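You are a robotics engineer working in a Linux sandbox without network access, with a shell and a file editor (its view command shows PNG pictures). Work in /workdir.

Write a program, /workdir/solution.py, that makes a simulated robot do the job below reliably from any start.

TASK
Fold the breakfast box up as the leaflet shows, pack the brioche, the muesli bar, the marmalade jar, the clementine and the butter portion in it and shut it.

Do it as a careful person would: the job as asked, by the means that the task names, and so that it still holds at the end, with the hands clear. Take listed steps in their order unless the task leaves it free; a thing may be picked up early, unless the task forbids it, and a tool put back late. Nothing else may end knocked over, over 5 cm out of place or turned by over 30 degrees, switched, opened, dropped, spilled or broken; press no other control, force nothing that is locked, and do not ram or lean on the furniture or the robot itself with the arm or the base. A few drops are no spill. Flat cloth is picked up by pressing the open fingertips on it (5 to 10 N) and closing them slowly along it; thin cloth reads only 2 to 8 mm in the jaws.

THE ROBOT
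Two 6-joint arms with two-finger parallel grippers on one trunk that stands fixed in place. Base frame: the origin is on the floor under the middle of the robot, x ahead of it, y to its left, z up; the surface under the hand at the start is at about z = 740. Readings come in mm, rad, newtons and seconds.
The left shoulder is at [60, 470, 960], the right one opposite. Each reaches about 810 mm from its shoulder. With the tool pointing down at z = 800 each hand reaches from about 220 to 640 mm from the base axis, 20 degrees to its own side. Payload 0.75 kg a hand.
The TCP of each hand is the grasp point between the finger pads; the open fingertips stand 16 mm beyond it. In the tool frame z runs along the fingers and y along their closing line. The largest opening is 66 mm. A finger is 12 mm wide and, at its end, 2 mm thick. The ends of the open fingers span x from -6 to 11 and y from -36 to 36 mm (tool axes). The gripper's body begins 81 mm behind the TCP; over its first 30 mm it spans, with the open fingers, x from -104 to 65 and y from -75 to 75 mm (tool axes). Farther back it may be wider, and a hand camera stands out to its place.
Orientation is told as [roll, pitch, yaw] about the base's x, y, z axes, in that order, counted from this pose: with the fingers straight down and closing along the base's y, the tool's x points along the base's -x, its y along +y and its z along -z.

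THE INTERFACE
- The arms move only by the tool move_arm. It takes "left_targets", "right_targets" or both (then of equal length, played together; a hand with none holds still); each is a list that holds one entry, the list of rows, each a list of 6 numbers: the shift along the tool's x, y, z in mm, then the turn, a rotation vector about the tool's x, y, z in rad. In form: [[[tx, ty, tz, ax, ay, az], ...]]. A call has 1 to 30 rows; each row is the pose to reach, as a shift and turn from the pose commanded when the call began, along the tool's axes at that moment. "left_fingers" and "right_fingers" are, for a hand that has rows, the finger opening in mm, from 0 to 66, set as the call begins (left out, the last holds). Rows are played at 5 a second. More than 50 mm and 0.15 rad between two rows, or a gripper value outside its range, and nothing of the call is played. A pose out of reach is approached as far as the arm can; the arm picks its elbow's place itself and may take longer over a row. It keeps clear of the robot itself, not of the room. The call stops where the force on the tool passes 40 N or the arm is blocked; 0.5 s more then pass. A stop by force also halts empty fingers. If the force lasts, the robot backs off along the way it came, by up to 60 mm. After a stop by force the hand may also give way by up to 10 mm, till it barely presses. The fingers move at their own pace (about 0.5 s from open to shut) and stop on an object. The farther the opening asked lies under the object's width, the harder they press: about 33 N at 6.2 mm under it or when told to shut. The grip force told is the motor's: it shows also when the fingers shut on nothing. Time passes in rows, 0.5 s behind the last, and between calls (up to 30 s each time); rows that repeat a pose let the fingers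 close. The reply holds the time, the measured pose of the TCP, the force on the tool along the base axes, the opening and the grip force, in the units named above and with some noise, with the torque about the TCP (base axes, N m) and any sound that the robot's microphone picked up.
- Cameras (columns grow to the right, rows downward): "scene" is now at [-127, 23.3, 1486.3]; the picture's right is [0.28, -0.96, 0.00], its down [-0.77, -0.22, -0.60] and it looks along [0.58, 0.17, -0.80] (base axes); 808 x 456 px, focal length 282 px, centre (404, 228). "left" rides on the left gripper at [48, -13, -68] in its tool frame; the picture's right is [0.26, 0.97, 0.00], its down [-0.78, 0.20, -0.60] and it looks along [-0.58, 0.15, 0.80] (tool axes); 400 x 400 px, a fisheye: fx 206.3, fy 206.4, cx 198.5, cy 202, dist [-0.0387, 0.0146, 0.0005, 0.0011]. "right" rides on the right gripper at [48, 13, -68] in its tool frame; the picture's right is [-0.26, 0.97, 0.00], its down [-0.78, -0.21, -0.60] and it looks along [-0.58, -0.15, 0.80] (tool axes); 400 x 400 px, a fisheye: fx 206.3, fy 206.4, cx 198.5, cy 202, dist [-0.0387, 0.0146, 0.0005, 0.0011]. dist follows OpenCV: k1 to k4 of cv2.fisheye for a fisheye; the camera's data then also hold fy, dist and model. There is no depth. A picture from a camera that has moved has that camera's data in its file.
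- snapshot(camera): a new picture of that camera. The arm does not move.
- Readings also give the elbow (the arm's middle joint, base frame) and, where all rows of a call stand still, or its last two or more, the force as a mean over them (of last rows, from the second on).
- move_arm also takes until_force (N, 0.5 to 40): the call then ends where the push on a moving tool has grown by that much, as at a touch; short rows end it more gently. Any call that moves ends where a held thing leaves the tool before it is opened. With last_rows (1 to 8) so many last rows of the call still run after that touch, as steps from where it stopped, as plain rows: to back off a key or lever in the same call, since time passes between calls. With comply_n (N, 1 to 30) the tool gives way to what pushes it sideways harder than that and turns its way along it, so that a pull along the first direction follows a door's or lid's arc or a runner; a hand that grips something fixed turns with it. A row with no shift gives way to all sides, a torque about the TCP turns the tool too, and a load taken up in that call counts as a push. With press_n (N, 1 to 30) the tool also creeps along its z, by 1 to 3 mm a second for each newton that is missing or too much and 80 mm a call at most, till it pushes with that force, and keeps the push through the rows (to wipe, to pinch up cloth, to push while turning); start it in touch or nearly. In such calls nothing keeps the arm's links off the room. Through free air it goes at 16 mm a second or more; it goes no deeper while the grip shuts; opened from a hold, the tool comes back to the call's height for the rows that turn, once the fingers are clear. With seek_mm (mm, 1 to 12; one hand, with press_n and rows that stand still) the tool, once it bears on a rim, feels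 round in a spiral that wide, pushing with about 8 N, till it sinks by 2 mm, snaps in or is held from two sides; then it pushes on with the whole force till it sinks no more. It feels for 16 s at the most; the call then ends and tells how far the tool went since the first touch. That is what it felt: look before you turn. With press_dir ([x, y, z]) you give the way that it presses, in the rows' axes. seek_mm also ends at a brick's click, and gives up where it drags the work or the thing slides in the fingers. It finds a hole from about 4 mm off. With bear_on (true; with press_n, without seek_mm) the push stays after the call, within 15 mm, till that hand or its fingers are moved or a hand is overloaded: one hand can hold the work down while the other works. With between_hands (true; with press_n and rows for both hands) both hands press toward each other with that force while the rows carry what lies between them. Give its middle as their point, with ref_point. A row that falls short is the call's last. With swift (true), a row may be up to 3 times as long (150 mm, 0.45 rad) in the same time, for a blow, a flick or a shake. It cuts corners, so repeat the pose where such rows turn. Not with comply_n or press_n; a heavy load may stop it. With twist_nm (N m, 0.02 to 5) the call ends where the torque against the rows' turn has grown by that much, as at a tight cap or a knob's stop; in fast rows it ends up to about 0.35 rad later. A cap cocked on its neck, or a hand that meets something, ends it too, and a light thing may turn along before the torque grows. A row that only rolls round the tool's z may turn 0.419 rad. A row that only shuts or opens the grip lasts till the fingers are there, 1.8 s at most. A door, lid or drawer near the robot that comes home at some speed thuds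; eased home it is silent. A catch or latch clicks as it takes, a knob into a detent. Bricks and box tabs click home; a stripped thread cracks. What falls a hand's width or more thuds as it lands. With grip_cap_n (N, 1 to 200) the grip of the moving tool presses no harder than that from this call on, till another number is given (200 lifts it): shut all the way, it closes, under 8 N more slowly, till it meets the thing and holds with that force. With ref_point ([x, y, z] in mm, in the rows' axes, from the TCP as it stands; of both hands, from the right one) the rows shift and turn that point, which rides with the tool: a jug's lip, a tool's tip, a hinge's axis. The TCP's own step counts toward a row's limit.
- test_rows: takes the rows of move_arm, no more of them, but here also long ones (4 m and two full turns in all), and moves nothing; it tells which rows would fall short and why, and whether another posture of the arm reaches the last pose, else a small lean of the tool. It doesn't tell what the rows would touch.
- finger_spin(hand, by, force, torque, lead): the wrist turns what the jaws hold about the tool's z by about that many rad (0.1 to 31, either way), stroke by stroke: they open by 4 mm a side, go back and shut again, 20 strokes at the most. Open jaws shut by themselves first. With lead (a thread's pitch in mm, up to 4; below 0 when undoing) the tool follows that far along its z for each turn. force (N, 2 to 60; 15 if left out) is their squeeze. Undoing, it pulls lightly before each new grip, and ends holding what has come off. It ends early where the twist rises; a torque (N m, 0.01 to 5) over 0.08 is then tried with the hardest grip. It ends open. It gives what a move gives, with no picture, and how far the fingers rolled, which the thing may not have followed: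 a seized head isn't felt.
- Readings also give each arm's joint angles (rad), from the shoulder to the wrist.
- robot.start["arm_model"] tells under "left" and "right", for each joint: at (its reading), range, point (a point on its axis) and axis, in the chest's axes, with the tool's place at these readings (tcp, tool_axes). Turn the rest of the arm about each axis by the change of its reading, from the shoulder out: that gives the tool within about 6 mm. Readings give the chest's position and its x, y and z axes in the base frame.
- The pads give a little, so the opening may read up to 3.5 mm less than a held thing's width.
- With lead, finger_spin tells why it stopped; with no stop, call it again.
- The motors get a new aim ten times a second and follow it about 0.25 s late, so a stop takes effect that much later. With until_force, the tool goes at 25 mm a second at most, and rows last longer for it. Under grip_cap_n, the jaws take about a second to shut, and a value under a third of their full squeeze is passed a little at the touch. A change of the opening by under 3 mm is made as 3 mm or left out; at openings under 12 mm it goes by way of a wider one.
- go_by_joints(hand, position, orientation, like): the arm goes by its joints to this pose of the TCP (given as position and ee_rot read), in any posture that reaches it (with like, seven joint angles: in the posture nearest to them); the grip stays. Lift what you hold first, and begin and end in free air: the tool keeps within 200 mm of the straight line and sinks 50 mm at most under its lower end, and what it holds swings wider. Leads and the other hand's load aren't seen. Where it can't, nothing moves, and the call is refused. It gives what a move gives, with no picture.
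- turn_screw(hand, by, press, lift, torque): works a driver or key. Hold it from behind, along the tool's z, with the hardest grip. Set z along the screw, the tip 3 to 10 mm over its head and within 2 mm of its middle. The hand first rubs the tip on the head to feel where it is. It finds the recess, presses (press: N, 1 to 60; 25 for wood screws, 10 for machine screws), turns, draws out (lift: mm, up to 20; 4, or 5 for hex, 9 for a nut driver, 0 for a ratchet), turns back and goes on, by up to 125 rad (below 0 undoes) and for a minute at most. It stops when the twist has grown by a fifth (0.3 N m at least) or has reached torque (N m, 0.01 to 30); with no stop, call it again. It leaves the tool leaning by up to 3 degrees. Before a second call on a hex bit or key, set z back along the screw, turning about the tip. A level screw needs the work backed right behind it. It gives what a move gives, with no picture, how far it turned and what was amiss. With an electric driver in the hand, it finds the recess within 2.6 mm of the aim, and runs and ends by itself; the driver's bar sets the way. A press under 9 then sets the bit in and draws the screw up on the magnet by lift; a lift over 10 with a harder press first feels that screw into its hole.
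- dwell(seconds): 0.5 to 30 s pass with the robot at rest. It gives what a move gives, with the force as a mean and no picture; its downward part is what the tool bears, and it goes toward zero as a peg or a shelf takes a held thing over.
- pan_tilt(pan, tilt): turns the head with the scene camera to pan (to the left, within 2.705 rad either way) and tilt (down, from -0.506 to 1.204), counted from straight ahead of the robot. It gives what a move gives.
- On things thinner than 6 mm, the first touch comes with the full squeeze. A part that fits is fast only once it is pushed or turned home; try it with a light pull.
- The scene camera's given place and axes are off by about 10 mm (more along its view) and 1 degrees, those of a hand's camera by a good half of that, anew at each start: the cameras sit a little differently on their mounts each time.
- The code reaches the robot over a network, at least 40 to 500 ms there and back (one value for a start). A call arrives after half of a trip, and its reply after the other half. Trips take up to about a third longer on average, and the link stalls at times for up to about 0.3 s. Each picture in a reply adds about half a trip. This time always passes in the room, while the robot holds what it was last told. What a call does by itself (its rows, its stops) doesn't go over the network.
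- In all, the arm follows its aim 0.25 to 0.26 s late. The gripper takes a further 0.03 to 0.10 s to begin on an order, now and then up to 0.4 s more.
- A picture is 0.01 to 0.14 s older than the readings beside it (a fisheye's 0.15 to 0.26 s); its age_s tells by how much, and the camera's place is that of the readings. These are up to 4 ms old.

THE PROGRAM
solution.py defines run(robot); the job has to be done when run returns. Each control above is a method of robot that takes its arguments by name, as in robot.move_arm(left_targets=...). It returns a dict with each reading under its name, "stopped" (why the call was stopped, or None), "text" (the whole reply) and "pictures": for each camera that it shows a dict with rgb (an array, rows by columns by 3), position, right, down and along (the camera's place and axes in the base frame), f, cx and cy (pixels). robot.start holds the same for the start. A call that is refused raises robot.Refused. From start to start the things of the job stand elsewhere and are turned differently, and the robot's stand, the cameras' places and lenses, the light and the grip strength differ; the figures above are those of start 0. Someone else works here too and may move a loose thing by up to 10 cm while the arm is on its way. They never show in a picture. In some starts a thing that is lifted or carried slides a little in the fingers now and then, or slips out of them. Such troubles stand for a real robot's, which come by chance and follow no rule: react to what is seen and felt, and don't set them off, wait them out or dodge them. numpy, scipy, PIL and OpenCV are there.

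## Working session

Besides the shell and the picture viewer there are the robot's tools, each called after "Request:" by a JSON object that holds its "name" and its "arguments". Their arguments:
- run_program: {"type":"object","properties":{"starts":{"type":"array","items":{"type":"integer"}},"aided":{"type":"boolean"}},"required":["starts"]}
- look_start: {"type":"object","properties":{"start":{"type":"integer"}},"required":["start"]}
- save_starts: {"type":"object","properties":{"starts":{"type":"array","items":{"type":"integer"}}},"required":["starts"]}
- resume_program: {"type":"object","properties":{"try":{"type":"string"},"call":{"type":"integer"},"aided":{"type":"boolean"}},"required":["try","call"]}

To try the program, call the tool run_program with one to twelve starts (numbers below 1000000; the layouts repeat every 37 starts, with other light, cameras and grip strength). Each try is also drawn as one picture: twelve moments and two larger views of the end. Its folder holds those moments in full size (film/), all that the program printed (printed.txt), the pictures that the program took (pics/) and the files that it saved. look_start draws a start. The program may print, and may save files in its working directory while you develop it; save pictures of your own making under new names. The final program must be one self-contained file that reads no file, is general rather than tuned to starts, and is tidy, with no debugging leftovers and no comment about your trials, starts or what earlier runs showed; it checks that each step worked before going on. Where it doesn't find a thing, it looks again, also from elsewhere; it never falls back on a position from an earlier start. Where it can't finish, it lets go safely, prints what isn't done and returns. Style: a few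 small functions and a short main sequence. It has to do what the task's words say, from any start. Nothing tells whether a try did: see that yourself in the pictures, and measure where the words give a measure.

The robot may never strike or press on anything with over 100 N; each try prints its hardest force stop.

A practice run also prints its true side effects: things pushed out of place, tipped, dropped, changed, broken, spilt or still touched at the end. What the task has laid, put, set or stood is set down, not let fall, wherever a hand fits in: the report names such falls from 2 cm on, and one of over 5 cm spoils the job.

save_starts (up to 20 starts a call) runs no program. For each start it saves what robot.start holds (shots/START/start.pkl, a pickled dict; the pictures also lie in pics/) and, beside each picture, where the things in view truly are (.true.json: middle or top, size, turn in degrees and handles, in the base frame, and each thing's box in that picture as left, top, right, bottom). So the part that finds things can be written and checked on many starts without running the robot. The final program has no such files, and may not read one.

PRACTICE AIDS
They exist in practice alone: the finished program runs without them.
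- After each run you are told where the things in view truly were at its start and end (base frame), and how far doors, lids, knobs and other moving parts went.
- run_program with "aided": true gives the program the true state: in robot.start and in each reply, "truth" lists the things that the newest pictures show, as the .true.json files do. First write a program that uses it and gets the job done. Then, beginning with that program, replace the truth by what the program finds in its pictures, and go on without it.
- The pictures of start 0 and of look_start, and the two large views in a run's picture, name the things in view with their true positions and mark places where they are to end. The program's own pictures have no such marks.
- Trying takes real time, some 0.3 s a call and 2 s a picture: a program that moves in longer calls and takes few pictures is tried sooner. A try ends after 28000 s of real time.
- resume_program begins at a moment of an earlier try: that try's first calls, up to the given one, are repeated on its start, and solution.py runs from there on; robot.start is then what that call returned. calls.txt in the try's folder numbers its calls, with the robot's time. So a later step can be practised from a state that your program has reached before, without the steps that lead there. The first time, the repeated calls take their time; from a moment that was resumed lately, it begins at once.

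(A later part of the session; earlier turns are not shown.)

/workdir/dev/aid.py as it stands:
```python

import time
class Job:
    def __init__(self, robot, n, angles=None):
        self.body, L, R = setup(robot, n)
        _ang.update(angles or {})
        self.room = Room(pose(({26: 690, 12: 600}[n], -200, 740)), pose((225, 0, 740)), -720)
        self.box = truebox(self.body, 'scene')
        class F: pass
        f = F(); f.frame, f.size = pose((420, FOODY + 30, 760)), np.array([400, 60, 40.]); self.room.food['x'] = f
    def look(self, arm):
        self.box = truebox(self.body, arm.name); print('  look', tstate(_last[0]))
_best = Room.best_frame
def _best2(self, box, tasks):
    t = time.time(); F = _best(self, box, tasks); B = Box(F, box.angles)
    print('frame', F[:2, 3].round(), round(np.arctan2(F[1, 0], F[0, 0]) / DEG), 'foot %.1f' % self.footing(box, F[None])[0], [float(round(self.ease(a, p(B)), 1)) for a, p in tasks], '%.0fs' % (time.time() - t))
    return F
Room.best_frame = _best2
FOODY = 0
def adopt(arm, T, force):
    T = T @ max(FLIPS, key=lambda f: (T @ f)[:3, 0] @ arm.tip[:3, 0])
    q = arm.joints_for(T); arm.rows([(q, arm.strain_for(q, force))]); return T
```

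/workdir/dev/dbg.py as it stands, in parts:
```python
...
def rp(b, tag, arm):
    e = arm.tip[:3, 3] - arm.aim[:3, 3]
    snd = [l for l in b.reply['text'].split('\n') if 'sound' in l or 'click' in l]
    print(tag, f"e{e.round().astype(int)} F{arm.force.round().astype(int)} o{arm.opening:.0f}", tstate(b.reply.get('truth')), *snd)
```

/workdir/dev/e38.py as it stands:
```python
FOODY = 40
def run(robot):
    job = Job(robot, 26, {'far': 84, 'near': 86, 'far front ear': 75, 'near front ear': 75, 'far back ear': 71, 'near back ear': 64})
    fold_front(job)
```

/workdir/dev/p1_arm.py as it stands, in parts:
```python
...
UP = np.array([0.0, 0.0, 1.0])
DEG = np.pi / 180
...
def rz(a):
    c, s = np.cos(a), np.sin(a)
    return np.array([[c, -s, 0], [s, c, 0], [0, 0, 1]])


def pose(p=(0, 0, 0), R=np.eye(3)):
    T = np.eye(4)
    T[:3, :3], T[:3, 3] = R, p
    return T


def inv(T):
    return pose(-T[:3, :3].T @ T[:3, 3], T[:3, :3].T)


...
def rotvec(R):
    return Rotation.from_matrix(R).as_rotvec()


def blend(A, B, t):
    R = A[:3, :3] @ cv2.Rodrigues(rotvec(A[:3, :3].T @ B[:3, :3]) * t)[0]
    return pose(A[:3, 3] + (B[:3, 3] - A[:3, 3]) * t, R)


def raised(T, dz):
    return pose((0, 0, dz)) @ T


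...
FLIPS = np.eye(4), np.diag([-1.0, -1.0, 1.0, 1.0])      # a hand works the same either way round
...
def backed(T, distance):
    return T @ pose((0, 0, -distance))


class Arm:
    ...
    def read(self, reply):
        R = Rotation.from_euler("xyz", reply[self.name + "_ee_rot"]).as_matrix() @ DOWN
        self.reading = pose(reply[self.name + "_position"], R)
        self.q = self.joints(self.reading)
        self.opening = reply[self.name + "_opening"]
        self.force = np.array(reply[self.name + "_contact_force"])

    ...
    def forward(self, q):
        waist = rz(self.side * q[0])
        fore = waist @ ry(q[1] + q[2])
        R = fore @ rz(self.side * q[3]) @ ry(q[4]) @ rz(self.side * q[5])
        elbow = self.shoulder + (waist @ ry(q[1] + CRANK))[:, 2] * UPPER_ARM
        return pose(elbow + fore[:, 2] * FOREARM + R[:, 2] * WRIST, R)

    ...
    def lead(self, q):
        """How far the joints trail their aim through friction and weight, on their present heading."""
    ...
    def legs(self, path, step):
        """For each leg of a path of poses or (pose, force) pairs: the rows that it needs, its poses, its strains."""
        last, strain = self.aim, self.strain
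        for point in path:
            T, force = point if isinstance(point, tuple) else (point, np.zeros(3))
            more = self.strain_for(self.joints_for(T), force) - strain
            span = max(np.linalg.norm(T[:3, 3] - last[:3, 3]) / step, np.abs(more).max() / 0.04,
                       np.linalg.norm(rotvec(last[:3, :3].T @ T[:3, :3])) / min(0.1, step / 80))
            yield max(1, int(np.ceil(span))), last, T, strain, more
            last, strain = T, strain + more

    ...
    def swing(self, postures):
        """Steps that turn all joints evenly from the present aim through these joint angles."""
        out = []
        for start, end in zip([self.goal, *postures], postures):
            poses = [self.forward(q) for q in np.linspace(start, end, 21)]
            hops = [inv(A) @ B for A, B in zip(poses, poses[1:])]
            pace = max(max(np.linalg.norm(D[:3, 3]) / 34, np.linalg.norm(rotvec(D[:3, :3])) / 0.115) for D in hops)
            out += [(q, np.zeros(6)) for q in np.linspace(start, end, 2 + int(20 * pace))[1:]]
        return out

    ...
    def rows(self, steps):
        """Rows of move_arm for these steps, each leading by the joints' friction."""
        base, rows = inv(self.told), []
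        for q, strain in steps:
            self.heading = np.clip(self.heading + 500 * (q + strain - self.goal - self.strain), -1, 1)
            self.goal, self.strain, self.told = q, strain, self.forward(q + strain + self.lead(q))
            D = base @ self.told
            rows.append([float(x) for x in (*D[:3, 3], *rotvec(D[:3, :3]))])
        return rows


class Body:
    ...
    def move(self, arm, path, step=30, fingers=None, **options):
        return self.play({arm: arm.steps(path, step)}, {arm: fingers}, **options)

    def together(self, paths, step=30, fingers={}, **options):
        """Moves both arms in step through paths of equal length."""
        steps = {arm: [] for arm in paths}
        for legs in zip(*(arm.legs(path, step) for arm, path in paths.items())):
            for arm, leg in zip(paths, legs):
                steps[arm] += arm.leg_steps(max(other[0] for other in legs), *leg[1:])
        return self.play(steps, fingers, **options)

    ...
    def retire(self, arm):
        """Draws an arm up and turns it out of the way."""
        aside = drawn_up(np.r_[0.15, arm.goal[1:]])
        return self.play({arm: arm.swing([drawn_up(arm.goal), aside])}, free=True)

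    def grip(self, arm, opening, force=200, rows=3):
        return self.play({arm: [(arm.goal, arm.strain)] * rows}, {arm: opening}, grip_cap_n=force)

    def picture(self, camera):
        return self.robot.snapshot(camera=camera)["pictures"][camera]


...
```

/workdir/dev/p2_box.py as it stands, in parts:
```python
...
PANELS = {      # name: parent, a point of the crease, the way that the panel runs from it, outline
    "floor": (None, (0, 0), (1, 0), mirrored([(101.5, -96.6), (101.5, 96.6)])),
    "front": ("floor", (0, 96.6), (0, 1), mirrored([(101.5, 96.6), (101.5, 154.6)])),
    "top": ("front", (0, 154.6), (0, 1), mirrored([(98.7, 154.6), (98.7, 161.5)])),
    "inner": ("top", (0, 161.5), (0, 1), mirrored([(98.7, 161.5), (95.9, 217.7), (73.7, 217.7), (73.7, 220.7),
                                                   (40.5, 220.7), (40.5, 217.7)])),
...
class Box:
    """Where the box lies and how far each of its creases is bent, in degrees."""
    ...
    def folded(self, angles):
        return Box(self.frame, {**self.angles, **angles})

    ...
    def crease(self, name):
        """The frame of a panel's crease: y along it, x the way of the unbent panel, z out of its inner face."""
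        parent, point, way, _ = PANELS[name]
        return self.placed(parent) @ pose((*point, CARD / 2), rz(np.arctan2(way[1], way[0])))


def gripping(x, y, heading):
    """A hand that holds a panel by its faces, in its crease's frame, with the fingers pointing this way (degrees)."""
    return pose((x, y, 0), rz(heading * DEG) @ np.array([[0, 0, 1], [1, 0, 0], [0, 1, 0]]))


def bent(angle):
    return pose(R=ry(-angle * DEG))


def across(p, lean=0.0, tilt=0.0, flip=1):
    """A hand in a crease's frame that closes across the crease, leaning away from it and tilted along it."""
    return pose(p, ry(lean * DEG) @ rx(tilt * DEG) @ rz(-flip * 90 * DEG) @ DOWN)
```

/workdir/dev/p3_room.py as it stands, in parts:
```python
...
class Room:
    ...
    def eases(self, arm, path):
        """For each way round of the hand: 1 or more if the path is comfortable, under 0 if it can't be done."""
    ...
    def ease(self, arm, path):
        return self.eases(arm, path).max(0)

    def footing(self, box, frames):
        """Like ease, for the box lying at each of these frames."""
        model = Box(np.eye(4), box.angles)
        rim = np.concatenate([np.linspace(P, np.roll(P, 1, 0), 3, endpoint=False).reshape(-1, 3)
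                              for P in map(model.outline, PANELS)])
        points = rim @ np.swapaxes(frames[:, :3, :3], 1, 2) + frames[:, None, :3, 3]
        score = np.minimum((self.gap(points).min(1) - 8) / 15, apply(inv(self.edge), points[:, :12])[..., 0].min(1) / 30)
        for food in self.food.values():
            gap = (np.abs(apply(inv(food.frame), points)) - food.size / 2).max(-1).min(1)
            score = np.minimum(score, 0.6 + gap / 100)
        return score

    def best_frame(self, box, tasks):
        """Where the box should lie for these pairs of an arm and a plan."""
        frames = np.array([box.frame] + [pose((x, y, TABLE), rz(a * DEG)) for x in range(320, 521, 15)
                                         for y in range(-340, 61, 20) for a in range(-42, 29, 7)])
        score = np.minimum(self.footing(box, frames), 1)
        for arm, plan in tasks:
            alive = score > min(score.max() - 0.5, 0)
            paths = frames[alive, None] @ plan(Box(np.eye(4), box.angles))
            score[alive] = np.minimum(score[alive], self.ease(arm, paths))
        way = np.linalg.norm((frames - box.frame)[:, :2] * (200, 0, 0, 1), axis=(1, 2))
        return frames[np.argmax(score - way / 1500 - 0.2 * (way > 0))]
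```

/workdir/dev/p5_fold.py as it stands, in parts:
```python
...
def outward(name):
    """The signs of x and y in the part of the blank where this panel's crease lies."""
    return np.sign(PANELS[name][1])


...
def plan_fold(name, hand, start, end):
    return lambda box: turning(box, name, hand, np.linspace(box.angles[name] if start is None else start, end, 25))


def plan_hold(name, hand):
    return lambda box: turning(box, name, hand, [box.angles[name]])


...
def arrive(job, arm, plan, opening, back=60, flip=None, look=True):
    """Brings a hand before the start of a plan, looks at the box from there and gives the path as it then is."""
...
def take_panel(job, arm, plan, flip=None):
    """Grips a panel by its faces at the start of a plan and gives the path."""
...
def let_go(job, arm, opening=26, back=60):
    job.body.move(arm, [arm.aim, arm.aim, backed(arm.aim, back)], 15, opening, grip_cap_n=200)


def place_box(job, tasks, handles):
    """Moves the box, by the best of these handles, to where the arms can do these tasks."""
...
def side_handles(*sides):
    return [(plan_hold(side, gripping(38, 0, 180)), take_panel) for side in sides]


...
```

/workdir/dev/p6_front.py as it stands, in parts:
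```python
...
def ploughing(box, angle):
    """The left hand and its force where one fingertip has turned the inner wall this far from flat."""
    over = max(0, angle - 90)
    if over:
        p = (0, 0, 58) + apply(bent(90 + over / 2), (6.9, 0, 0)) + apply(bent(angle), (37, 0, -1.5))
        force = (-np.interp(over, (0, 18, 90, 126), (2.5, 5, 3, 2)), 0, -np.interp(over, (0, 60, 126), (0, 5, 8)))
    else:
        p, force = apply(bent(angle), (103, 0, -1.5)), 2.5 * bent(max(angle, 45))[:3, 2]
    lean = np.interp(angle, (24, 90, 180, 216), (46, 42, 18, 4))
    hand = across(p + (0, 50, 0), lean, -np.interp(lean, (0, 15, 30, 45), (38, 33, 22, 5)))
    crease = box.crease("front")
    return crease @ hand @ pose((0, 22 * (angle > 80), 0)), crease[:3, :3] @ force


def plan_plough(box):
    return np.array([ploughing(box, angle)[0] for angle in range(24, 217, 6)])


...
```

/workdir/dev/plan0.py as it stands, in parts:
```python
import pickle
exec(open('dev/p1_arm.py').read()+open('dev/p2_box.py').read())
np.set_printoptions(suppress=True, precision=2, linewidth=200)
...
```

```bash
cd /workdir; sed -n '/^def ploughing/,/^# ---- debugging/p' runs/061_start26/solution.py; cat runs/061_start26/printed.txt; sed -n '/^def run/,$p' runs/064_start26/solution.py; cat runs/064_start26/printed.txt;  cat runs/065_start26/printed.txt
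```

```text
def ploughing(box, angle):
    """The left hand and its force where one fingertip has turned the inner wall this far from flat."""
    over = max(0, angle - 90)
    if over:
        p = (-3, 0, 58) + apply(bent(90 + over / 2), (6.9, 0, 0)) + apply(bent(angle), (37, 0, -1.5))
        force = (-np.interp(over, (0, 18, 90, 126), (2.5, 5, 3, 1)), 0, -np.interp(over, (0, 60, 126), (0, 5, 8)))
    else:
        p, force = apply(bent(angle), (103, 0, -1.5)), 2.5 * bent(max(angle, 45))[:3, 2]
    lean = np.interp(angle, (24, 90, 180, 216), (46, 42, 18, 4))
    hand = across(p + (0, 10, 0), lean, -np.interp(lean, (0, 15, 30, 45), (38, 33, 22, 5)))
    crease = box.crease("front")
    return crease @ hand @ pose((0, 31 * (angle > 80), 0)), crease[:3, :3] @ force


def plan_plough(box):
    return np.array([ploughing(box, angle)[0] for angle in range(24, 217, 6)])


def steadying(box, rock, lean):
    """The right hand on the far side, which leans in as a stop for the front wall."""
    return rocked(box, rock).crease("far") @ bent(lean) @ gripping(38, -45, 180)


def plan_steady(box):
    return np.array([steadying(box, *at) for at in ((0, box.angles["far"]), (10, 72), (1, 76), (0, 94), (0, 88))])


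def fold_front(job):
    body, left, right = job.body, job.body.left, job.body.right
    place_box(job, [(left, plan_plough), (right, plan_steady)], side_handles("far", "near"))
    steady = take_panel(job, right, plan_steady)
    body.move(right, steady[1:2], 10)
    flip = FLIPS[np.argmax(job.room.eases(left, plan_plough(job.box)))]
    under = arrive(job, left, plan_plough, 0, 50, flip, look=False)[0]
    body.move(left, [under], 10)
    body.move(right, steady[2:3], 6)
    for angles, opening in ((range(24, 79, 6), 0), (range(84, 145, 6), 62), (range(150, 181, 6), 62), (range(186, 217, 6), 62)):
        pushes = [(T @ flip, force) for T, force in (ploughing(job.box, a) for a in angles)]
        holds = [(blend(*steady[3:], np.clip(a / 30 - 4, 0, 1)), -7 * UP - force * (1, 1, 0)) for a, (_, force) in zip(angles, pushes)]
        body.together({left: pushes, right: holds}, 5, {left: opening}); rp(body, 'roll', left)
    R = job.box.crease("front")[:3, :3]
    body.move(left, [(pose(R @ (26, 0, -6) * t) @ pushes[-1][0], R @ (-2, 0, -12)) for t in np.linspace(0, 0.1, 9)], fingers=0, grip_cap_n=7); rp(body, 'closing', left)
    body.grip(left, 0, 14); rp(body, 'more', left)
    body.grip(left, 0); rp(body, 'shut', left); body.picture('right'); body.picture('left')
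    let_go(job, left); let_go(job, right); job.look(left)

# ---- debugging aids
frame [ 365. -200.] -7 foot 0.7 [0.7, 3.2, 3.2] 0s
  look box[424, -272, 742] 19 t0 far=84 farBE=71 farFE=75 nearFE=75 nearBE=64 near=87 
  look box[365, -203, 742] -6 t0 
frame [ 365. -203.] -6 foot 0.8 [0.6, 3.1, 3.1] 0s
  look box[365, -203, 742] -6 t0 
roll e[2 0 0] F[-5  8  3] o0 box[362, -206, 744] -4 t1 inner=6 top=7 far=92 front=70 farFE=89 nearFE=84 near=79 
roll e[-1  0 -3] F[-5 13  6] o62 box[358, -208, 741] -1 t0 top=43 inner=14 far=89 front=90 farFE=91 nearFE=97 
roll e[ 1 -2  1] F[-4 13 10] o62 box[358, -208, 741] 0 t0 top=32 inner=63 farFE=102 nearFE=95 
roll e[ 0 -6 10] F[-2  7 14] o63 box[358, -208, 741] -1 t0 top=25 inner=91 farFE=90 nearFE=92 near=82 
closing e[-2 -6  4] F[  5 -12   3] o45 box[356, -204, 741] -2 t0 top=29 inner=102 front=89 far=87 nearFE=89 near=83 
more e[-5 -5  3] F[  4 -14   8] o30 box[356, -201, 741] -3 t0 top=31 inner=107 
shut e[-4 -2  3] F[-2  2 11] o23 box[356, -201, 741] -3 t0 top=35 inner=113 near=85 
  look box[358, -200, 742] -4 t0 inner=73 top=22 nearFE=86 front=60 farFE=86 
def run(robot):
    job = Job(robot, 26, {'far': 87, 'near': 85, 'far front ear': 90, 'near front ear': 90, 'far back ear': 71, 'near back ear': 64})
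    b = job.body; L, R = b.left, b.right
    H = job.box.crease('far')
    b.move(R, [(H @ bent(6) @ inv(H) @ R.aim, -6 * UP)] * 2, 5); rp(b, 'far', R)
    let_go(job, R); job.look(R)
    plan = plan_fold('near', gripping(38, 45, 180), None, 97); print(job.room.eases(R, plan(job.box)))
    path = take_panel(job, R, plan)
    for i in (12, 24):
        b.move(R, [(path[i], -6 * UP)] * 3, 5); rp(b, 'near', R); print(L.opening)
    job.look(R)
    for cap in (10, 14, 20, 200, 200):
        b.grip(L, 0, cap, rows=8); rp(b, cap, L)
    b.grip(L, 40); job.look(R)
far e[-2  0  0] F[4 6 8] o2 box[355, -201, 741] -3 t0 top=32 inner=106 front=89 far=92 farBE=71 nearFE=89 farFE=90 near=84 
  look box[355, -200, 742] -4 t0 top=34 inner=111 far=90 nearBE=64 
[1.5 1.5]
  look box[355, -200, 742] -4 t0 inner=121 near=87 
near e[-5 -1 -2] F[-6 -4 10] o3 box[353, -201, 741] -4 t0 inner=124 top=36 
18.4
near e[-4 -1 -2] F[-5 -3 10] o3 box[355, -201, 741] -4 t0 inner=128 near=92 
15.5
  look box[355, -201, 741] -4 t0 
10 e[-1  7 -9] F[ 3 -6  2] o14 box[355, -201, 741] -4 t0 top=39 
14 e[ -1   8 -10] F[ 2 -8  2] o13 box[355, -201, 741] -4 t0 top=42 
20 e[ -1  10 -10] F[-1  7  2] o10 box[355, -201, 741] -4 t0 inner=124 top=52 
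200 e[ -1  10 -11] F[-1  5  2] o9 box[355, -201, 741] -4 t0 inner=122 top=56 
200 e[  0  10 -11] F[-2  5  1] o8 box[355, -201, 741] -4 t0 top=58 
  look box[355, -201, 741] -4 t0 inner=104 top=43 front=87 
frame [ 425. -220.] -21 foot 0.8 [0.7, 0.9, 2.7] 0s
  look box[424, -272, 742] 19 t0 far=84 farBE=71 farFE=75 nearFE=75 nearBE=64 near=87 
  look box[425, -222, 742] -20 t0 
frame [ 425. -222.] -20 foot 0.8 [0.6, 0.8, 2.6] 0s
  look box[425, -222, 742] -20 t0 
roll e[ 0 -3  1] F[-8  9  1] o0 box[426, -223, 741] -20 t0 inner=6 near=91 top=7 nearFE=89 front=76 farFE=86 
roll e[ 1 -1 -2] F[-4 12  4] o61 box[427, -223, 741] -21 t0 top=36 inner=26 front=90 farFE=96 
roll e[ 2 -1  1] F[-3 12  9] o61 box[427, -224, 741] -21 t0 top=26 inner=70 farFE=94 
roll e[ 4 -6 11] F[-1  6 14] o62 box[427, -225, 741] -21 t0 top=21 inner=92 farFE=90 far=81 
alone e[-2 -6  2] F[ 2 -5  7] o62 box[427, -225, 741] -21 t0 inner=98 top=25 front=89 near=90 far=82 
  look box[427, -224, 741] -21 t0 inner=106 top=30 far=84 
far e[ -8  -3 -11] F[ 0 -3  2] o62 box[425, -223, 741] -22 t0 far=92 inner=100 front=83 top=27 
closing e[-13  -3 -10] F[ 0 -3 12] o48 box[425, -222, 741] -22 t0 top=15 inner=63 near=84 
7 e[-13  -3 -10] F[ 0 -3 13] o48 box[425, -222, 741] -22 t0 
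7 e[-13  -3 -10] F[-1 -3 12] o48 box[425, -222, 741] -22 t0 
14 e[-12  -2 -10] F[ 0 -5 15] o46 box[425, -222, 741] -22 t0 front=81 top=13 inner=66 near=82 
14 e[-12  -2 -10] F[ 0 -5 14] o46 box[425, -223, 741] -22 t0 
200 e[-12  -2 -10] F[-7 12 15] o45 box[425, -223, 741] -22 t0 top=7 inner=71 
  look box[425, -223, 741] -22 t0 
```

```bash
cd /workdir && python - <<'EOF'
s = open('dev/p6_front.py').read()
s = s.replace("22 * (angle > 80)", "31 * (angle > 80)").replace("p = (0, 0, 58)", "p = (-3, 0, 58)").replace("(2.5, 5, 3, 2)", "(2.5, 5, 3, 1.5)")
s = s[:s.index("def fold_front")] + '''def plan_press(box):
    """The right fingertips come down on the ridge of the doubled wall."""
    return np.array([box.crease("front") @ across((-6, -75, z), -5) @ pose(R=rz(90 * DEG)) for z in (80, 63)])


def roll_front(job):
    """Raises the front wall, rolls the inner wall over the ears and takes both between the left fingers."""
    body, left, right = job.body, job.body.left, job.body.right
    steady = take_panel(job, right, plan_steady)
    body.move(right, steady[1:2], 10)
    flip = FLIPS[np.argmax(job.room.eases(left, plan_plough(job.box)))]
    body.move(left, arrive(job, left, plan_plough, 0, 50, flip, look=False)[:1], 10)
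    body.move(right, steady[2:3], 6)
    for angles, opening in ((range(24, 79, 6), 0), (range(84, 217, 6), 62)):
        pushes = [(T @ flip, force) for T, force in (ploughing(job.box, a) for a in angles)]
        holds = [(steady[3], -7 * UP - force * (1, 1, 0)) for _, force in pushes]
        body.together({left: pushes, right: holds}, 5, {left: opening}); rp(body, 'roll', left)
    R = job.box.crease("front")[:3, :3]
    body.move(left, [(pose(R @ (3, 0, -1) * t) @ pushes[-1][0], R @ (-2, 0, -12)) for t in np.linspace(0, 1, 9)],
              fingers=0, grip_cap_n=7); rp(body, 'closing', left)
    return flip


def latch_front(job, flip):
    body, left, right = job.body, job.body.left, job.body.right
    let_go(job, right)
    path = take_panel(job, right, plan_fold("far", gripping(38, -10, 180), None, 96))
    body.move(right, [(T, -6 * UP) for T in path[4::4]]); rp(body, 'far', left)
    hold = job.box.crease("front") @ across((-3.5, 50, 24), 2, -38) @ flip
    for cap in (10, 14, 20, 200, 200):
        body.move(left, [(blend(left.aim, hold, 0.5), -4 * UP)] * 6, 5, 0, grip_cap_n=cap); rp(body, cap, left)
    let_go(job, right)
    path = arrive(job, right, plan_press, 9, 25)
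    body.move(right, path[:1], 5, free=True)
    push = job.box.crease("front")[:3, :3] @ (-0.15, 0, -1)
    body.move(right, [path[1], (path[1], 15 * push)], 4); rp(body, 'press', right)
    body.grip(left, 0, 5, 6); rp(body, 'soft', left)
    for force in (22, 28, 34, 42, 50):
        body.move(right, [(path[1], force * push)] * 3); rp(body, force, right)
        if "click" in body.reply["text"]:
            break
    body.move(right, [path[1], backed(path[0], 40)], 15)
    let_go(job, left, 50)
    job.look(right)


def fold_front(job):
    left, right = job.body.left, job.body.right
    place_box(job, [(left, plan_plough), (right, plan_steady), (right, plan_press)], side_handles("far", "near"))
    latch_front(job, roll_front(job))
'''
open('dev/p6_front.py','w').write(s)
EOF
sed -i "s/if 'sound' in l or 'click' in l/if 'heard' in l/" dev/dbg.py; ./mk dev/e38.py
```

```text
(no output)
```

Request:
{"name": "resume_program", "arguments": {"try": "054_start26", "call": 168, "aided": true}}

```text
start 26: the program crashed; ended at 568 s after 43 calls; force stops 0; side effects: bb box front is still touched; bb box roll is still touched; bb box inner is still touched; bb box right side is still touched; picture: runs/074_start26/film.png
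truly, at the start (base frame, mm): breakfast box middle [423.0, -117.0, 741.0], turned 168.0 degrees; brioche middle [413.0, 219.0, 757.0], turned -7.0 degrees; breakfast box inside top [422.0, -119.0, 743.0], turned 168.0 degrees; muesli bar middle [411.0, 337.0, 749.0], turned 127.0 degrees; marmalade jar middle [664.0, 177.0, 760.0], turned 74.0 degrees; clementine middle [554.0, 393.0, 759.0], turned 70.0 degrees; butter portion middle [271.0, 197.0, 748.0], turned 11.0 degrees; breakfast box right side middle [295.0, -90.0, 741.0], turned to 0.0 degrees (shut 90.0, open 0.0); breakfast box right front ear middle [320.0, 30.0, 741.0], turned to -0.0 degrees (shut 90.0, open 0.0); breakfast box right back ear middle [270.0, -210.0, 741.0], turned to 0.0 degrees (shut 90.0, open 0.0); breakfast box front wall middle [449.0, 6.0, 741.0], turned to -0.0 degrees (shut 90.0, open 0.0); breakfast box wall top middle [455.0, 38.0, 741.0], turned to -0.0 degrees (shut 90.0, open 0.0); breakfast box back wall middle [397.0, -240.0, 741.0], turned to -0.0 degrees (shut 90.0, open 0.0); breakfast box inner wall middle [462.0, 69.0, 741.0], turned to -0.0 degrees (shut 90.0, open 0.0); breakfast box right lid wing middle [254.0, -337.0, 741.0], turned to 0.0 degrees (shut 90.0, open 0.0); breakfast box left side middle [551.0, -144.0, 741.0], turned to 0.0 degrees (shut 90.0, open 0.0)
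truly, at the end (base frame, mm): breakfast box middle [423.0, -207.0, 741.0], turned 151.0 degrees; brioche middle [413.0, 219.0, 757.0], turned -7.0 degrees; breakfast box inside top [422.0, -209.0, 743.0], turned 151.0 degrees; muesli bar middle [411.0, 337.0, 749.0], turned 127.0 degrees; marmalade jar middle [664.0, 177.0, 760.0], turned 74.0 degrees; clementine middle [554.0, 393.0, 759.0], turned 70.0 degrees; butter portion middle [271.0, 197.0, 748.0], turned 11.0 degrees; breakfast box left front ear middle [532.0, -162.0, 771.0], turned to 90.0 degrees (shut 90.0, open 0.0); breakfast box inner wall middle [467.0, -129.0, 772.0], turned to 100.4 degrees (shut 90.0, open 0.0); breakfast box front wall middle [470.0, -123.0, 771.0], turned to 90.4 degrees (shut 90.0, open 0.0); breakfast box wall top middle [468.0, -127.0, 800.0], turned to 79.9 degrees (shut 90.0, open 0.0); breakfast box left side middle [511.0, -258.0, 771.0], turned to 88.8 degrees (shut 90.0, open 0.0); breakfast box right side middle [334.0, -157.0, 771.0], turned to 89.9 degrees (shut 90.0, open 0.0); breakfast box left back ear middle [437.0, -333.0, 771.0], turned to 70.9 degrees (shut 90.0, open 0.0); breakfast box right back ear middle [305.0, -263.0, 771.0], turned to 64.3 degrees (shut 90.0, open 0.0); breakfast box back wall middle [361.0, -317.0, 741.0], turned to 0.0 degrees (shut 90.0, open 0.0)
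truly, parts that move: breakfast box right side turns from 90 (shut) to 0 (open) degrees: 0 at the start, 0 to 91 on the way, 89.9 at the end; breakfast box right front ear turns from 90 (shut) to 0 (open) degrees: -0 at the start, -0 to 90.2 on the way, 90 at the end; breakfast box right back ear turns from 90 (shut) to 0 (open) degrees: 0 at the start, 0 to 64.3 on the way, 64.3 at the end; breakfast box front wall turns from 90 (shut) to 0 (open) degrees: -0 at the start, -0.8 to 90.5 on the way, 90.4 at the end; breakfast box wall top turns from 90 (shut) to 0 (open) degrees: -0 at the start, -0 to 79.9 on the way, 79.9 at the end; breakfast box back wall turns from 90 (shut) to 0 (open) degrees: -0 at the start, -0.7 to 1.6 on the way, 0 at the end; breakfast box inner wall turns from 90 (shut) to 0 (open) degrees: -0 at the start, -0 to 126.2 on the way, 100.4 at the end; breakfast box right lid wing turns from 90 (shut) to 0 (open) degrees: 0 at the start, 0 to 0.2 on the way, 0.2 at the end
-27 foot 0.7 [1.0, 0.7, 2.4, 2.8] 0s
  look box[422, -203, 742] -27 t0 
roll e[ 1 -4  2] F[-9 11  2] o0 box[423, -203, 743] -27 t1 inner=6 near=91 top=7 nearFE=89 front=76 farFE=86 
roll e[ 0 -9 13] F[-5  8 16] o61 box[422, -204, 741] -27 t0 top=18 inner=90 front=90 farFE=92 far=80 
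closing e[-14 -10   4] F[ 2 -9  6] o48 box[422, -203, 741] -27 t0 inner=100 top=22 farFE=89 
  look box[422, -201, 742] -27 t0 inner=125 top=30 far=87 
far e[-8  2 -6] F[-3  4  2] o20 box[420, -202, 741] -28 t0 top=32 
10 e[-1  1  2] F[-4  8 -1] o17 box[424, -204, 742] -30 t0 top=38 
14 e[1 0 1] F[-8 12 12] o11 box[423, -204, 741] -30 t0 top=51 
20 e[2 0 1] F[-3  4 12] o8 box[424, -205, 741] -30 t0 inner=121 top=59 
200 e[2 0 2] F[-1 -1 13] o8 box[424, -205, 741] -30 t0 far=88 
200 e[ 2 -1  2] F[-2  1 12] o8 box[424, -205, 741] -30 t0 
  look box[425, -206, 742] -29 t0 
press e[0 0 1] F[13  8 19] o8 box[425, -206, 741] -29 t0 
soft e[ 2 -2  2] F[ 1 -2 10] o9 box[425, -206, 741] -29 t0 inner=119 top=61 
22 e[-2 -3  0] F[14 11 22] o9 box[424, -207, 741] -29 t0 inner=111 top=69 
28 e[-2 -3 -1] F[17 14 28] o9 box[424, -207, 741] -29 t0 inner=107 top=73 
34 e[-4 -4 -1] F[15 13 32] o9 box[423, -207, 741] -29 t0 inner=101 top=80  heard: click, click
Traceback (most recent call last):
  File "solution.py", line 756, in run
    fold_front(job)
    ~~~~~~~~~~^^^^^
  File "solution.py", line 675, in fold_front
    latch_front(job, roll_front(job))
    ~~~~~~~~~~~^^^^^^^^^^^^^^^^^^^^^^
  File "solution.py", line 667, in latch_front
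    body.move(right, [path[1], backed(path[0], 40)], 15)
    ~~~~~~~~~^^^^^^^^^^^^^^^^^^^^^^^^^^^^^^^^^^^^^^^^^^^
  File "solution.py", line 256, in move
    return self.play({arm: arm.steps(path, step)}, {arm: fingers}, **options)
           ~~~~~~~~~^^^^^^^^^^^^^^^^^^^^^^^^^^^^^^^^^^^^^^^^^^^^^^^^^^^^^^^^^
  File "solution.py", line 714, in _play2
    ok = _play(self, *a, **k)
  File "solution.py", line 240, in play
    self.take(self.robot.move_arm(**call))
              ~~~~~~~~~~~~~~~~~~~^^^^^^^^
Refused: row 1 steps farther than a row can; nothing moved
```

```bash
cd /workdir && python - <<'EOF'
s = open('dev/p1_arm.py').read()
s = s.replace('''            self.goal, self.strain, self.told = q, strain, self.forward(q + strain + self.lead(q))
''', '''            self.goal, self.strain, wanted = q, strain, self.forward(q + strain + self.lead(q))
            self.told = blend(self.told, wanted, 1 / max(1, *separation(self.told, wanted) / (48, 0.144)))
''')
s = s.replace('''def raised(T, dz):''', '''def separation(A, B):
    """The distance and the angle between two poses."""
    return np.linalg.norm([B[:3, 3] - A[:3, 3], rotvec(A[:3, :3].T @ B[:3, :3])], axis=1)


def raised(T, dz):''')
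s = s.replace('''            span = max(np.linalg.norm(T[:3, 3] - last[:3, 3]) / step, np.abs(more).max() / 0.04,
                       np.linalg.norm(rotvec(last[:3, :3].T @ T[:3, :3])) / min(0.1, step / 80))
''', '''            span = max(*separation(last, T) / (step, min(0.1, step / 80)), np.abs(more).max() / 0.04)
''')
s = s.replace('''            hops = [inv(A) @ B for A, B in zip(poses, poses[1:])]
            pace = max(max(np.linalg.norm(D[:3, 3]) / 34, np.linalg.norm(rotvec(D[:3, :3])) / 0.115) for D in hops)
''', '''            pace = np.max([separation(A, B) / (34, 0.115) for A, B in zip(poses, poses[1:])])
''')
open('dev/p1_arm.py','w').write(s)
s = open('dev/p3_room.py').read()
s = s.replace('''        for arm, plan in tasks:
            alive = score > min(score.max() - 0.5, 0)
            paths = frames[alive, None] @ plan(Box(np.eye(4), box.angles))
            score[alive] = np.minimum(score[alive], self.ease(arm, paths))
''', '''        for arm, *plans in tasks:
            alive = score > min(score.max() - 0.5, 0)
            eases = [self.ease(arm, frames[alive, None] @ plan(Box(np.eye(4), box.angles))) for plan in plans]
            score[alive] = np.minimum(score[alive], np.max(eases, 0))
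''').replace("for these pairs of an arm and a plan", "for these tasks: each is an arm and the plans that it can choose from")
s = s.replace('''    def footing(''', '''    def easiest(self, box, arm, *plans):
        return max(plans, key=lambda plan: min(self.ease(arm, plan(box)), 1))

    def footing(''')
open('dev/p3_room.py','w').write(s)
EOF
cat > dev/p7_lid.py <<'EOF'


# ---------------------------------------------------------------- the back wall and the lid

def on_front(y, heading):
    """A hand that holds the doubled front wall."""
    return pose((0, 0, 3.5)) @ gripping(30, y, heading)


def plan_tip_back(heading):
    """The tray is tipped onto its back wall, which the table keeps flat."""
    def plan(box):
        crease, hand = box.crease("back"), plan_hold("front", on_front(0, heading))(box)[0]
        return np.array([crease @ bent(-a) @ inv(crease) @ hand for a in np.linspace(0, 92, 20)])
    return plan


def plan_wing(wing, heading):
    x = outward(wing)[0]
    return plan_fold(wing, gripping(31, -52 * x, heading * x), None, 152)


def plan_flap(heading, back):
    """The lid is lowered while its flap is bent, so that the hand can follow."""
    def plan(box):
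        stages = np.linspace((box.angles["back"], box.angles["flap"]), (back, 132), 25)
        return np.array([box.folded({"back": b}).crease("flap") @ bent(a) @ gripping(30, 0, heading) for b, a in stages])
    return plan


def lid_tasks(body):
    left, right = body.left, body.right
    return {"hold": (left, *(plan_hold("front", on_front(40, heading)) for heading in (218, 230, 205))),
            "far wing": (right, *(plan_wing("far wing", heading) for heading in (115, 100))),
            "near wing": (right, *(plan_wing("near wing", heading) for heading in (115, 100))),
            "flap": (right, *(plan_flap(heading, back) for back in (30, 15) for heading in (160, 135)))}
EOF
sed -i 's#dev/p6_front.py#dev/p6_front.py dev/p7_lid.py#' mk; cat dev/off.py; cat > dev/t1.py <<'EOF'
exec(open('dev/off.py').read())
exec(open('dev/p7_lid.py').read())
A = dict.fromkeys(PANELS, 0.0); A.update({'far': 90, 'near': 90, 'front': 90, 'top': 90, 'inner': 90, 'far front ear': 90, 'near front ear': 90, 'far back ear': 70, 'near back ear': 70})
class b: left, right = L, R
def table(tag, arm, plan, A):
    print(tag)
    for th in (-25, -5, 15):
        print('  th', th, *[np.array([room.ease(arm, plan(Box(pose((x, y, 740), rz(th * DEG)), A))) for y in (-250, -150, -50, 50)]).round(1) for x in (340, 400, 460)])
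for h in (180, 210, 235): table(('tip', h), R, plan_tip_back(h), A)
A['back'] = 55
for k, (arm, *plans) in lid_tasks(b).items():
    for i, p in enumerate(plans): table((k, i), arm, p, A)
EOF
python dev/t1.py
```

```text
import sys
exec(open('solution.py').read())
s = pickle.load(open('shots/26/start.pkl', 'rb')); L, R = Arm('left', s), Arm('right', s)
class F: pass
def mkroom(leaf, edge, foody):
    room = Room(pose((leaf, -300, 740)), pose((edge, 0, 740)), min(-700, foody - 800))
    f = F(); f.frame, f.size = pose((420, foody + 30, 760)), np.array([400, 60, 40.]); room.food['x'] = f
    return room
ROOMS = [(690, 225, 100), (545, 225, 0), (600, 225, -40), (720, 280, -100)]
B0 = pose((400, -230, 740), rz(-10 * DEG))
exec(open(sys.argv[1]).read()) if len(sys.argv) > 1 else exec(sys.stdin.read())
('tip', 180)Traceback (most recent call last):
  File "/workdir/dev/t1.py", line 9, in <module>
    for h in (180, 210, 235): table(('tip', h), R, plan_tip_back(h), A)
                              ~~~~~^^^^^^^^^^^^^^^^^^^^^^^^^^^^^^^^^^^^
  File "/workdir/dev/t1.py", line 8, in table
    print('  th', th, *[np.array([room.ease(arm, plan(Box(pose((x, y, 740), rz(th * DEG)), A))) for y in (-250, -150, -50, 50)]).round(1) for x in (340, 400, 460)])
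                                  ^^^^
NameError: name 'room' is not defined. Did you mean: 'Room'?
```

```bash
cd /workdir && sed -i '1,2d' dev/t1.py && sed -i '1i room = mkroom(690, 225, 300)' dev/t1.py && ./mk dev/e38.py && python dev/off.py dev/t1.py
```

```text
('tip', 180)
  th -25 [ 2.   1.1  0.3 -0.7] [ 2.6  1.8 -0.7 -0.7] [ 2.3  0.2 -0.7 -0.7]
  th -5 [ 2.9  3.   0.7 -0.7] [ 2.9  2.2 -0.7 -0.7] [ 2.7  1.  -0.7 -0.7]
  th 15 [ 1.8  2.7  1.4 -0.7] [ 1.6  2.6 -0.1 -0.7] [ 1.4  1.8 -0.7 -0.7]
('tip', 210)
  th -25 [-0.4  0.5  0.3 -1. ] [-0.2 -0.4 -1.  -1. ] [ 0.1 -0.4 -1.  -1. ]
  th -5 [-0.1 -0.4 -0.4 -1. ] [-0.4 -0.4  0.  -1. ] [-0.2 -0.5 -0.4 -1. ]
  th 15 [-0.5 -0.5 -0.3 -0.4] [-0.2  0.2  0.4 -1. ] [ 0.4  0.8  1.1 -1. ]
('tip', 235)
  th -25 [-0.2 -0.5 -1.  -1.5] [-0.6 -0.2 -1.6 -1.5] [-0.1 -0.6 -1.6 -1.5]
  th -5 [-0.5 -0.6 -0.3 -1.6] [-0.3 -0.4 -0.5 -1.5] [-0.5 -0.3 -0.3 -1.5]
  th 15 [-0.5 -0.6 -0.5 -0.5] [-0.5 -0.5 -0.5 -0.6] [-0.5 -0.5 -0.5 -1.2]
('hold', 0)
  th -25 [0.4 2.7 1.9 1.5] [-0.6  2.3  1.6  1. ] [-1.1  1.7  1.5  0.5]
  th -5 [-1.1  0.7  0.7  0.7] [-1.1  1.7  3.4  2.7] [-1.1  1.2  2.9  2.4]
  th 15 [-1.1 -1.  -1.  -1. ] [-1.1  0.1  2.5  2.5] [-1.1 -1.1  2.2  3.6]
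('hold', 1)
  th -25 [0.7 2.6 2.6 1.4] [0.2 2.3 2.4 2.8] [-1.1  1.8  1.8  2.1]
  th -5 [-1.4  0.2  0.2  0.2] [-1.4  1.6  3.1  3.2] [-1.4  1.1  2.8  3.4]
  th 15 [-1.9 -1.9 -1.9 -1.9] [-1.4 -0.4  2.1  2.1] [-1.4 -1.4  1.9  3.2]
('hold', 2)
  th -25 [-0.9  2.4  2.5  1.2] [-0.9  1.9  2.6  1.3] [-0.9  1.1  2.9  1.7]
  th -5 [-0.9  1.6  1.6  1.6] [-0.9  1.6  3.4  2.5] [-0.9  0.8  2.9  2.6]
  th 15 [-0.9  0.5  0.5  0.5] [-0.9  0.3  2.8  3.4] [-0.9 -0.9  2.3  3.8]
('far wing', 0)
  th -25 [0.7 2.4 2.8 3.5] [0.7 2.  2.4 3.2] [0.7 2.  2.4 3.2]
  th -5 [1.7 2.6 2.1 2.4] [1.1 2.5 2.4 2. ] [-0.6  0.  -0.6 -0.6]
  th 15 [ 0.6  0.6 -0.5 -0.6] [-0.7 -0.6 -0.6 -0.6] [-0.7 -0.6 -0.6 -0.6]
('far wing', 1)
  th -25 [1.4 3.3 2.1 2. ] [1.3 3.3 2.3 2.2] [1.4 3.4 2.7 2.6]
  th -5 [2.1 1.1 3.  3.1] [1.6 1.2 2.9 3.7] [0.8 1.5 2.9 2.1]
  th 15 [2.3 1.3 1.3 1.5] [ 1.3  0.4 -0.6 -0.6] [-0.6 -0.6 -0.6 -0.6]
('near wing', 0)
  th -25 [1.1 2.1 3.9 4.2] [0.8 1.9 3.7 4.3] [1.2 2.1 3.  3.5]
  th -5 [1.5 0.9 1.9 2.1] [2.  1.6 0.4 1. ] [2.9 2.2 0.3 0.3]
  th 15 [2.2 2.6 2.6 1.1] [2.2 3.7 2.9 1.7] [2.2 3.1 3.1 1.8]
('near wing', 1)
  th -25 [-0.2  1.6  2.8  2.3] [1.3 1.8 2.  2.3] [2.  1.6 1.2 1.8]
  th -5 [2.3 1.7 1.9 1. ] [3.1 2.6 2.1 1.2] [4.1 3.7 2.2 1.7]
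  th 15 [2.1 3.8 3.8 2.5] [2.1 5.  3.9 2.6] [2.1 4.5 3.8 2.5]
('flap', 0)
  th -25 [1.5 1.8 1.8 0.2] [ 3.3  2.9  1.6 -0.1] [ 3.8  2.7  1.4 -0.4]
  th -5 [2.3 3.3 2.9 1.6] [2.3 4.1 2.9 1.6] [2.3 3.8 2.9 1.4]
  th 15 [1.7 4.3 3.9 2.7] [1.7 4.3 3.4 2.2] [1.7 3.6 2.8 1.4]
('flap', 1)
  th -25 [-0.6 -0.6 -0.6 -0.6] [1.3 1.3 1.3 1.2] [0.8 1.8 2.6 1.3]
  th -5 [1.3 1.3 1.  1.3] [ 0.8  0.7 -0.1  1.6] [ 0.6  0.4 -0.6  0.8]
  th 15 [-0.6  0.5  0.5 -0.1] [-0.5  0.4  0.6  0.3] [-0.4  0.5  0.9  0.8]
('flap', 2)
  th -25 [-0.6 -0.2 -0.2 -0.2] [2.2 2.2 2.2 2.2] [4.1 3.  1.9 2.1]
  th -5 [2.3 3.1 3.1 2. ] [2.3 4.  3.4 2.3] [2.3 4.1 3.4 2.3]
  th 15 [1.7 3.4 4.1 3.2] [1.7 3.5 3.7 2.7] [1.7 3.8 3.1 2. ]
('flap', 3)
  th -25 [-2.3 -2.3 -2.3 -2.3] [0. 0. 0. 0.] [0.7 1.8 2.3 2.3]
  th -5 [0.2 1.1 1.  1.1] [-0.2  0.5 -0.1  1.5] [-0.2  0.2 -0.6  0.8]
  th 15 [ 0.1 -0.4  0.2 -0.2] [-0.4 -0.5  0.2  0.3] [-0.1 -0.2  0.5  0.7]
```

```bash
cd /workdir && cat > dev/p7_lid.py <<'EOF'


# ---------------------------------------------------------------- the back wall and the lid

def plan_hold_front(y, heading):
    return plan_hold("front", pose((0, 0, 3.5)) @ gripping(30, y, heading))


def plan_tip_back(box):
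    """The tray is tipped onto its back wall, which the table keeps flat."""
    crease, hand = box.crease("back"), plan_hold_front(0, 180)(box)[0]
    return np.array([crease @ bent(-a) @ inv(crease) @ hand for a in np.linspace(0, 92, 20)])


def plan_wing(wing):
    x = outward(wing)[0]
    return plan_fold(wing, gripping(31, -52 * x, 105 * x), None, 152)


def plan_flap(box):
    """The lid is lowered while its flap is bent, so that the hand can follow."""
    stages = np.linspace((box.angles["back"], box.angles["flap"]), (28, 135), 25)
    return np.array([box.folded({"back": back}).crease("flap") @ bent(a) @ gripping(30, 0, 160) for back, a in stages])


FRONT_HANDLES = [(plan_hold_front(0, heading), take_panel) for heading in (180, 205)]
FRONT_HOLDS = [plan_hold_front(20, heading) for heading in (205, 218)]


def raise_back(job):
    body, arm = job.body, job.body.right
    tasks = [(arm, plan) for plan in (plan_wing("far wing"), plan_wing("near wing"), plan_flap)]
    tasks = [(arm, lambda box, plan=plan: plan(box.folded({"back": 55}))) for arm, plan in tasks]
    place_box(job, [(body.left, *FRONT_HOLDS), (arm, plan_tip_back)] + tasks, FRONT_HANDLES)
    path = take_panel(job, arm, plan_tip_back)
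    body.move(arm, [(T, -3 * UP) for T in path], 20); rp(body, 'tipped', arm)
    body.robot.dwell(seconds=15)
    body.move(arm, list(path[::-1]), 20)
    job.box.angles["back"] = 55
    let_go(job, arm, 36)
    job.look(arm)


def fold_lid_edges(job):
    body, left, right = job.body, job.body.left, job.body.right
    hold = take_panel(job, left, job.room.easiest(job.box, left, *FRONT_HOLDS))[0]
    body.move(left, [(hold, -8 * UP)])
    for name, plan, seconds, back in (("far wing", plan_wing("far wing"), 20, 15), ("near wing", plan_wing("near wing"), 10, 15), ("flap", plan_flap, 5, 14)):
        path = take_panel(job, right, plan)
        body.move(right, list(path), 20); rp(body, 'over', right); job.look(right)
        body.robot.dwell(seconds=seconds)
        body.move(right, list(path[back:][::-1]), 20)
        let_go(job, right)
        job.look(right)
        body.picture('scene')
EOF
cat > dev/e41.py <<'EOF'
FOODY = 40
DONE = {'far': 89, 'near': 90, 'far front ear': 90, 'near front ear': 90, 'far back ear': 71, 'near back ear': 64, 'front': 90, 'top': 80, 'inner': 100}
def run(robot):
    job = Job(robot, 26, DONE); b = job.body; L, R = b.left, b.right
    adopt(R, plan_press(job.box)[1], 34 * job.box.crease("front")[:3, :3] @ (-0.15, 0, -1))
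    b.move(R, [R.aim, backed(R.aim, 60)], 15)
    let_go(job, L, 50); b.retire(L); job.look(R)
    raise_back(job)
    fold_lid_edges(job)
EOF
sed -i 's/for a, p in tasks\], /for a, p, *_ in tasks], /' dev/aid.py; ./mk dev/e41.py; tail -1 runs/074_start26/calls.txt
```

```text
210 567.2 s move_arm
```

Request:
{"name": "resume_program", "arguments": {"try": "074_start26", "call": 210, "aided": true}}

```text
start 26: the program crashed; ended at 684 s after 40 calls; force stops 0; side effects: none; picture: runs/075_start26/film.png
truly, at the start (base frame, mm): breakfast box middle [423.0, -117.0, 741.0], turned 168.0 degrees; brioche middle [413.0, 219.0, 757.0], turned -7.0 degrees; breakfast box inside top [422.0, -119.0, 743.0], turned 168.0 degrees; muesli bar middle [411.0, 337.0, 749.0], turned 127.0 degrees; marmalade jar middle [664.0, 177.0, 760.0], turned 74.0 degrees; clementine middle [554.0, 393.0, 759.0], turned 70.0 degrees; butter portion middle [271.0, 197.0, 748.0], turned 11.0 degrees; breakfast box right side middle [295.0, -90.0, 741.0], turned to 0.0 degrees (shut 90.0, open 0.0); breakfast box right front ear middle [320.0, 30.0, 741.0], turned to -0.0 degrees (shut 90.0, open 0.0); breakfast box right back ear middle [270.0, -210.0, 741.0], turned to 0.0 degrees (shut 90.0, open 0.0); breakfast box front wall middle [449.0, 6.0, 741.0], turned to -0.0 degrees (shut 90.0, open 0.0); breakfast box wall top middle [455.0, 38.0, 741.0], turned to -0.0 degrees (shut 90.0, open 0.0); breakfast box back wall middle [397.0, -240.0, 741.0], turned to -0.0 degrees (shut 90.0, open 0.0); breakfast box inner wall middle [462.0, 69.0, 741.0], turned to -0.0 degrees (shut 90.0, open 0.0); breakfast box right lid wing middle [254.0, -337.0, 741.0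], turned to 0.0 degrees (shut 90.0, open 0.0); breakfast box left side middle [551.0, -144.0, 741.0], turned to 0.0 degrees (shut 90.0, open 0.0)
truly, at the end (base frame, mm): breakfast box middle [366.0, -294.0, 742.0], turned 148.0 degrees; brioche middle [413.0, 219.0, 757.0], turned -7.0 degrees; breakfast box inside top [365.0, -295.0, 744.0], turned 148.0 degrees; muesli bar middle [411.0, 337.0, 749.0], turned 127.0 degrees; marmalade jar middle [664.0, 177.0, 760.0], turned 74.0 degrees; butter portion middle [271.0, 197.0, 748.0], turned 11.0 degrees; breakfast box wall top middle [445.0, -166.0, 771.0], turned to 44.8 degrees (shut 90.0, open 0.0); breakfast box inner wall middle [433.0, -186.0, 790.0], turned to 75.1 degrees (shut 90.0, open 0.0); breakfast box front wall middle [431.0, -189.0, 755.0], turned to 26.8 degrees (shut 90.0, open 0.0); breakfast box right front ear middle [355.0, -168.0, 773.0], turned to 75.5 degrees (shut 90.0, open 0.0); breakfast box left front ear middle [485.0, -248.0, 773.0], turned to 74.5 degrees (shut 90.0, open 0.0); breakfast box right side middle [278.0, -238.0, 771.0], turned to 84.2 degrees (shut 90.0, open 0.0); breakfast box left side middle [455.0, -349.0, 771.0], turned to 83.8 degrees (shut 90.0, open 0.0); breakfast box right back ear middle [246.0, -341.0, 774.0], turned to 67.6 degrees (shut 90.0, open 0.0); breakfast box left back ear middle [378.0, -421.0, 775.0], turned to 71.2 degrees (shut 90.0, open 0.0); breakfast box back wall middle [300.0, -401.0, 742.0], turned to -1.5 degrees (shut 90.0, open 0.0)
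truly, parts that move: breakfast box right side turns from 90 (shut) to 0 (open) degrees: 0 at the start, 0 to 91 on the way, 84.2 at the end; breakfast box right front ear turns from 90 (shut) to 0 (open) degrees: -0 at the start, -0 to 90.2 on the way, 75.5 at the end; breakfast box right back ear turns from 90 (shut) to 0 (open) degrees: 0 at the start, 0 to 69.4 on the way, 67.6 at the end; breakfast box front wall turns from 90 (shut) to 0 (open) degrees: -0 at the start, -0.8 to 90.5 on the way, 26.8 at the end; breakfast box wall top turns from 90 (shut) to 0 (open) degrees: -0 at the start, -0 to 81.6 on the way, 44.8 at the end; breakfast box back wall turns from 90 (shut) to 0 (open) degrees: -0 at the start, -2.6 to 10.5 on the way, -1.5 at the end; breakfast box inner wall turns from 90 (shut) to 0 (open) degrees: -0 at the start, -0 to 126.2 on the way, 75.1 at the end; breakfast box right lid wing turns from 90 (shut) to 0 (open) degrees: 0 at the start, 0 to 0.2 on the way, 0.2 at the end
  look box[417, -212, 742] -28 t0 farFE=90 top=80 inner=99 front=90 far=89 farBE=71 near=90 nearBE=64 
frame [ 395. -200.] -28 foot 1.2 [-0.0, 1.7, 3.0, 1.2, 2.4, 2.8] 0s
  look box[417, -212, 742] -28 t0 
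  look box[394, -201, 742] -28 t0 
frame [ 394. -201.] -28 foot 1.1 [-0.0, 1.7, 3.0, 1.2, 2.3, 2.8] 0s
  look box[394, -201, 742] -28 t0 
tipped e[7 3 1] F[11  6 16] o33 box[316, -361, 838] -33 t44 inner=103 top=78 back=9 
  look box[391, -204, 742] -28 t0 inner=72 top=44 front=52 farFE=85 nearFE=85 far=87 near=87 nearBE=68 
  look box[391, -204, 742] -28 t0 back=-1 
  look box[381, -249, 742] -30 t0 inner=74 front=33 nearFE=77 near=84 far=84 
  look box[369, -290, 742] -32 t0 front=25 
  !! left hand out of reach, approached as far as the arm can: row 6 (row 6: joint 2 at its end (1 is at the shoulder); short by 3.0 mm and 0.0 rad)
Traceback (most recent call last):
  File "solution.py", line 823, in run
    fold_lid_edges(job)
    ~~~~~~~~~~~~~~^^^^^
  File "solution.py", line 728, in fold_lid_edges
    hold = take_panel(job, left, job.room.easiest(job.box, left, *FRONT_HOLDS))[0]
           ~~~~~~~~~~^^^^^^^^^^^^^^^^^^^^^^^^^^^^^^^^^^^^^^^^^^^^^^^^^^^^^^^^^^
  File "solution.py", line 487, in take_panel
    raise Trouble("the fingers find no card")
<run_path>.Trouble: the fingers find no card
```

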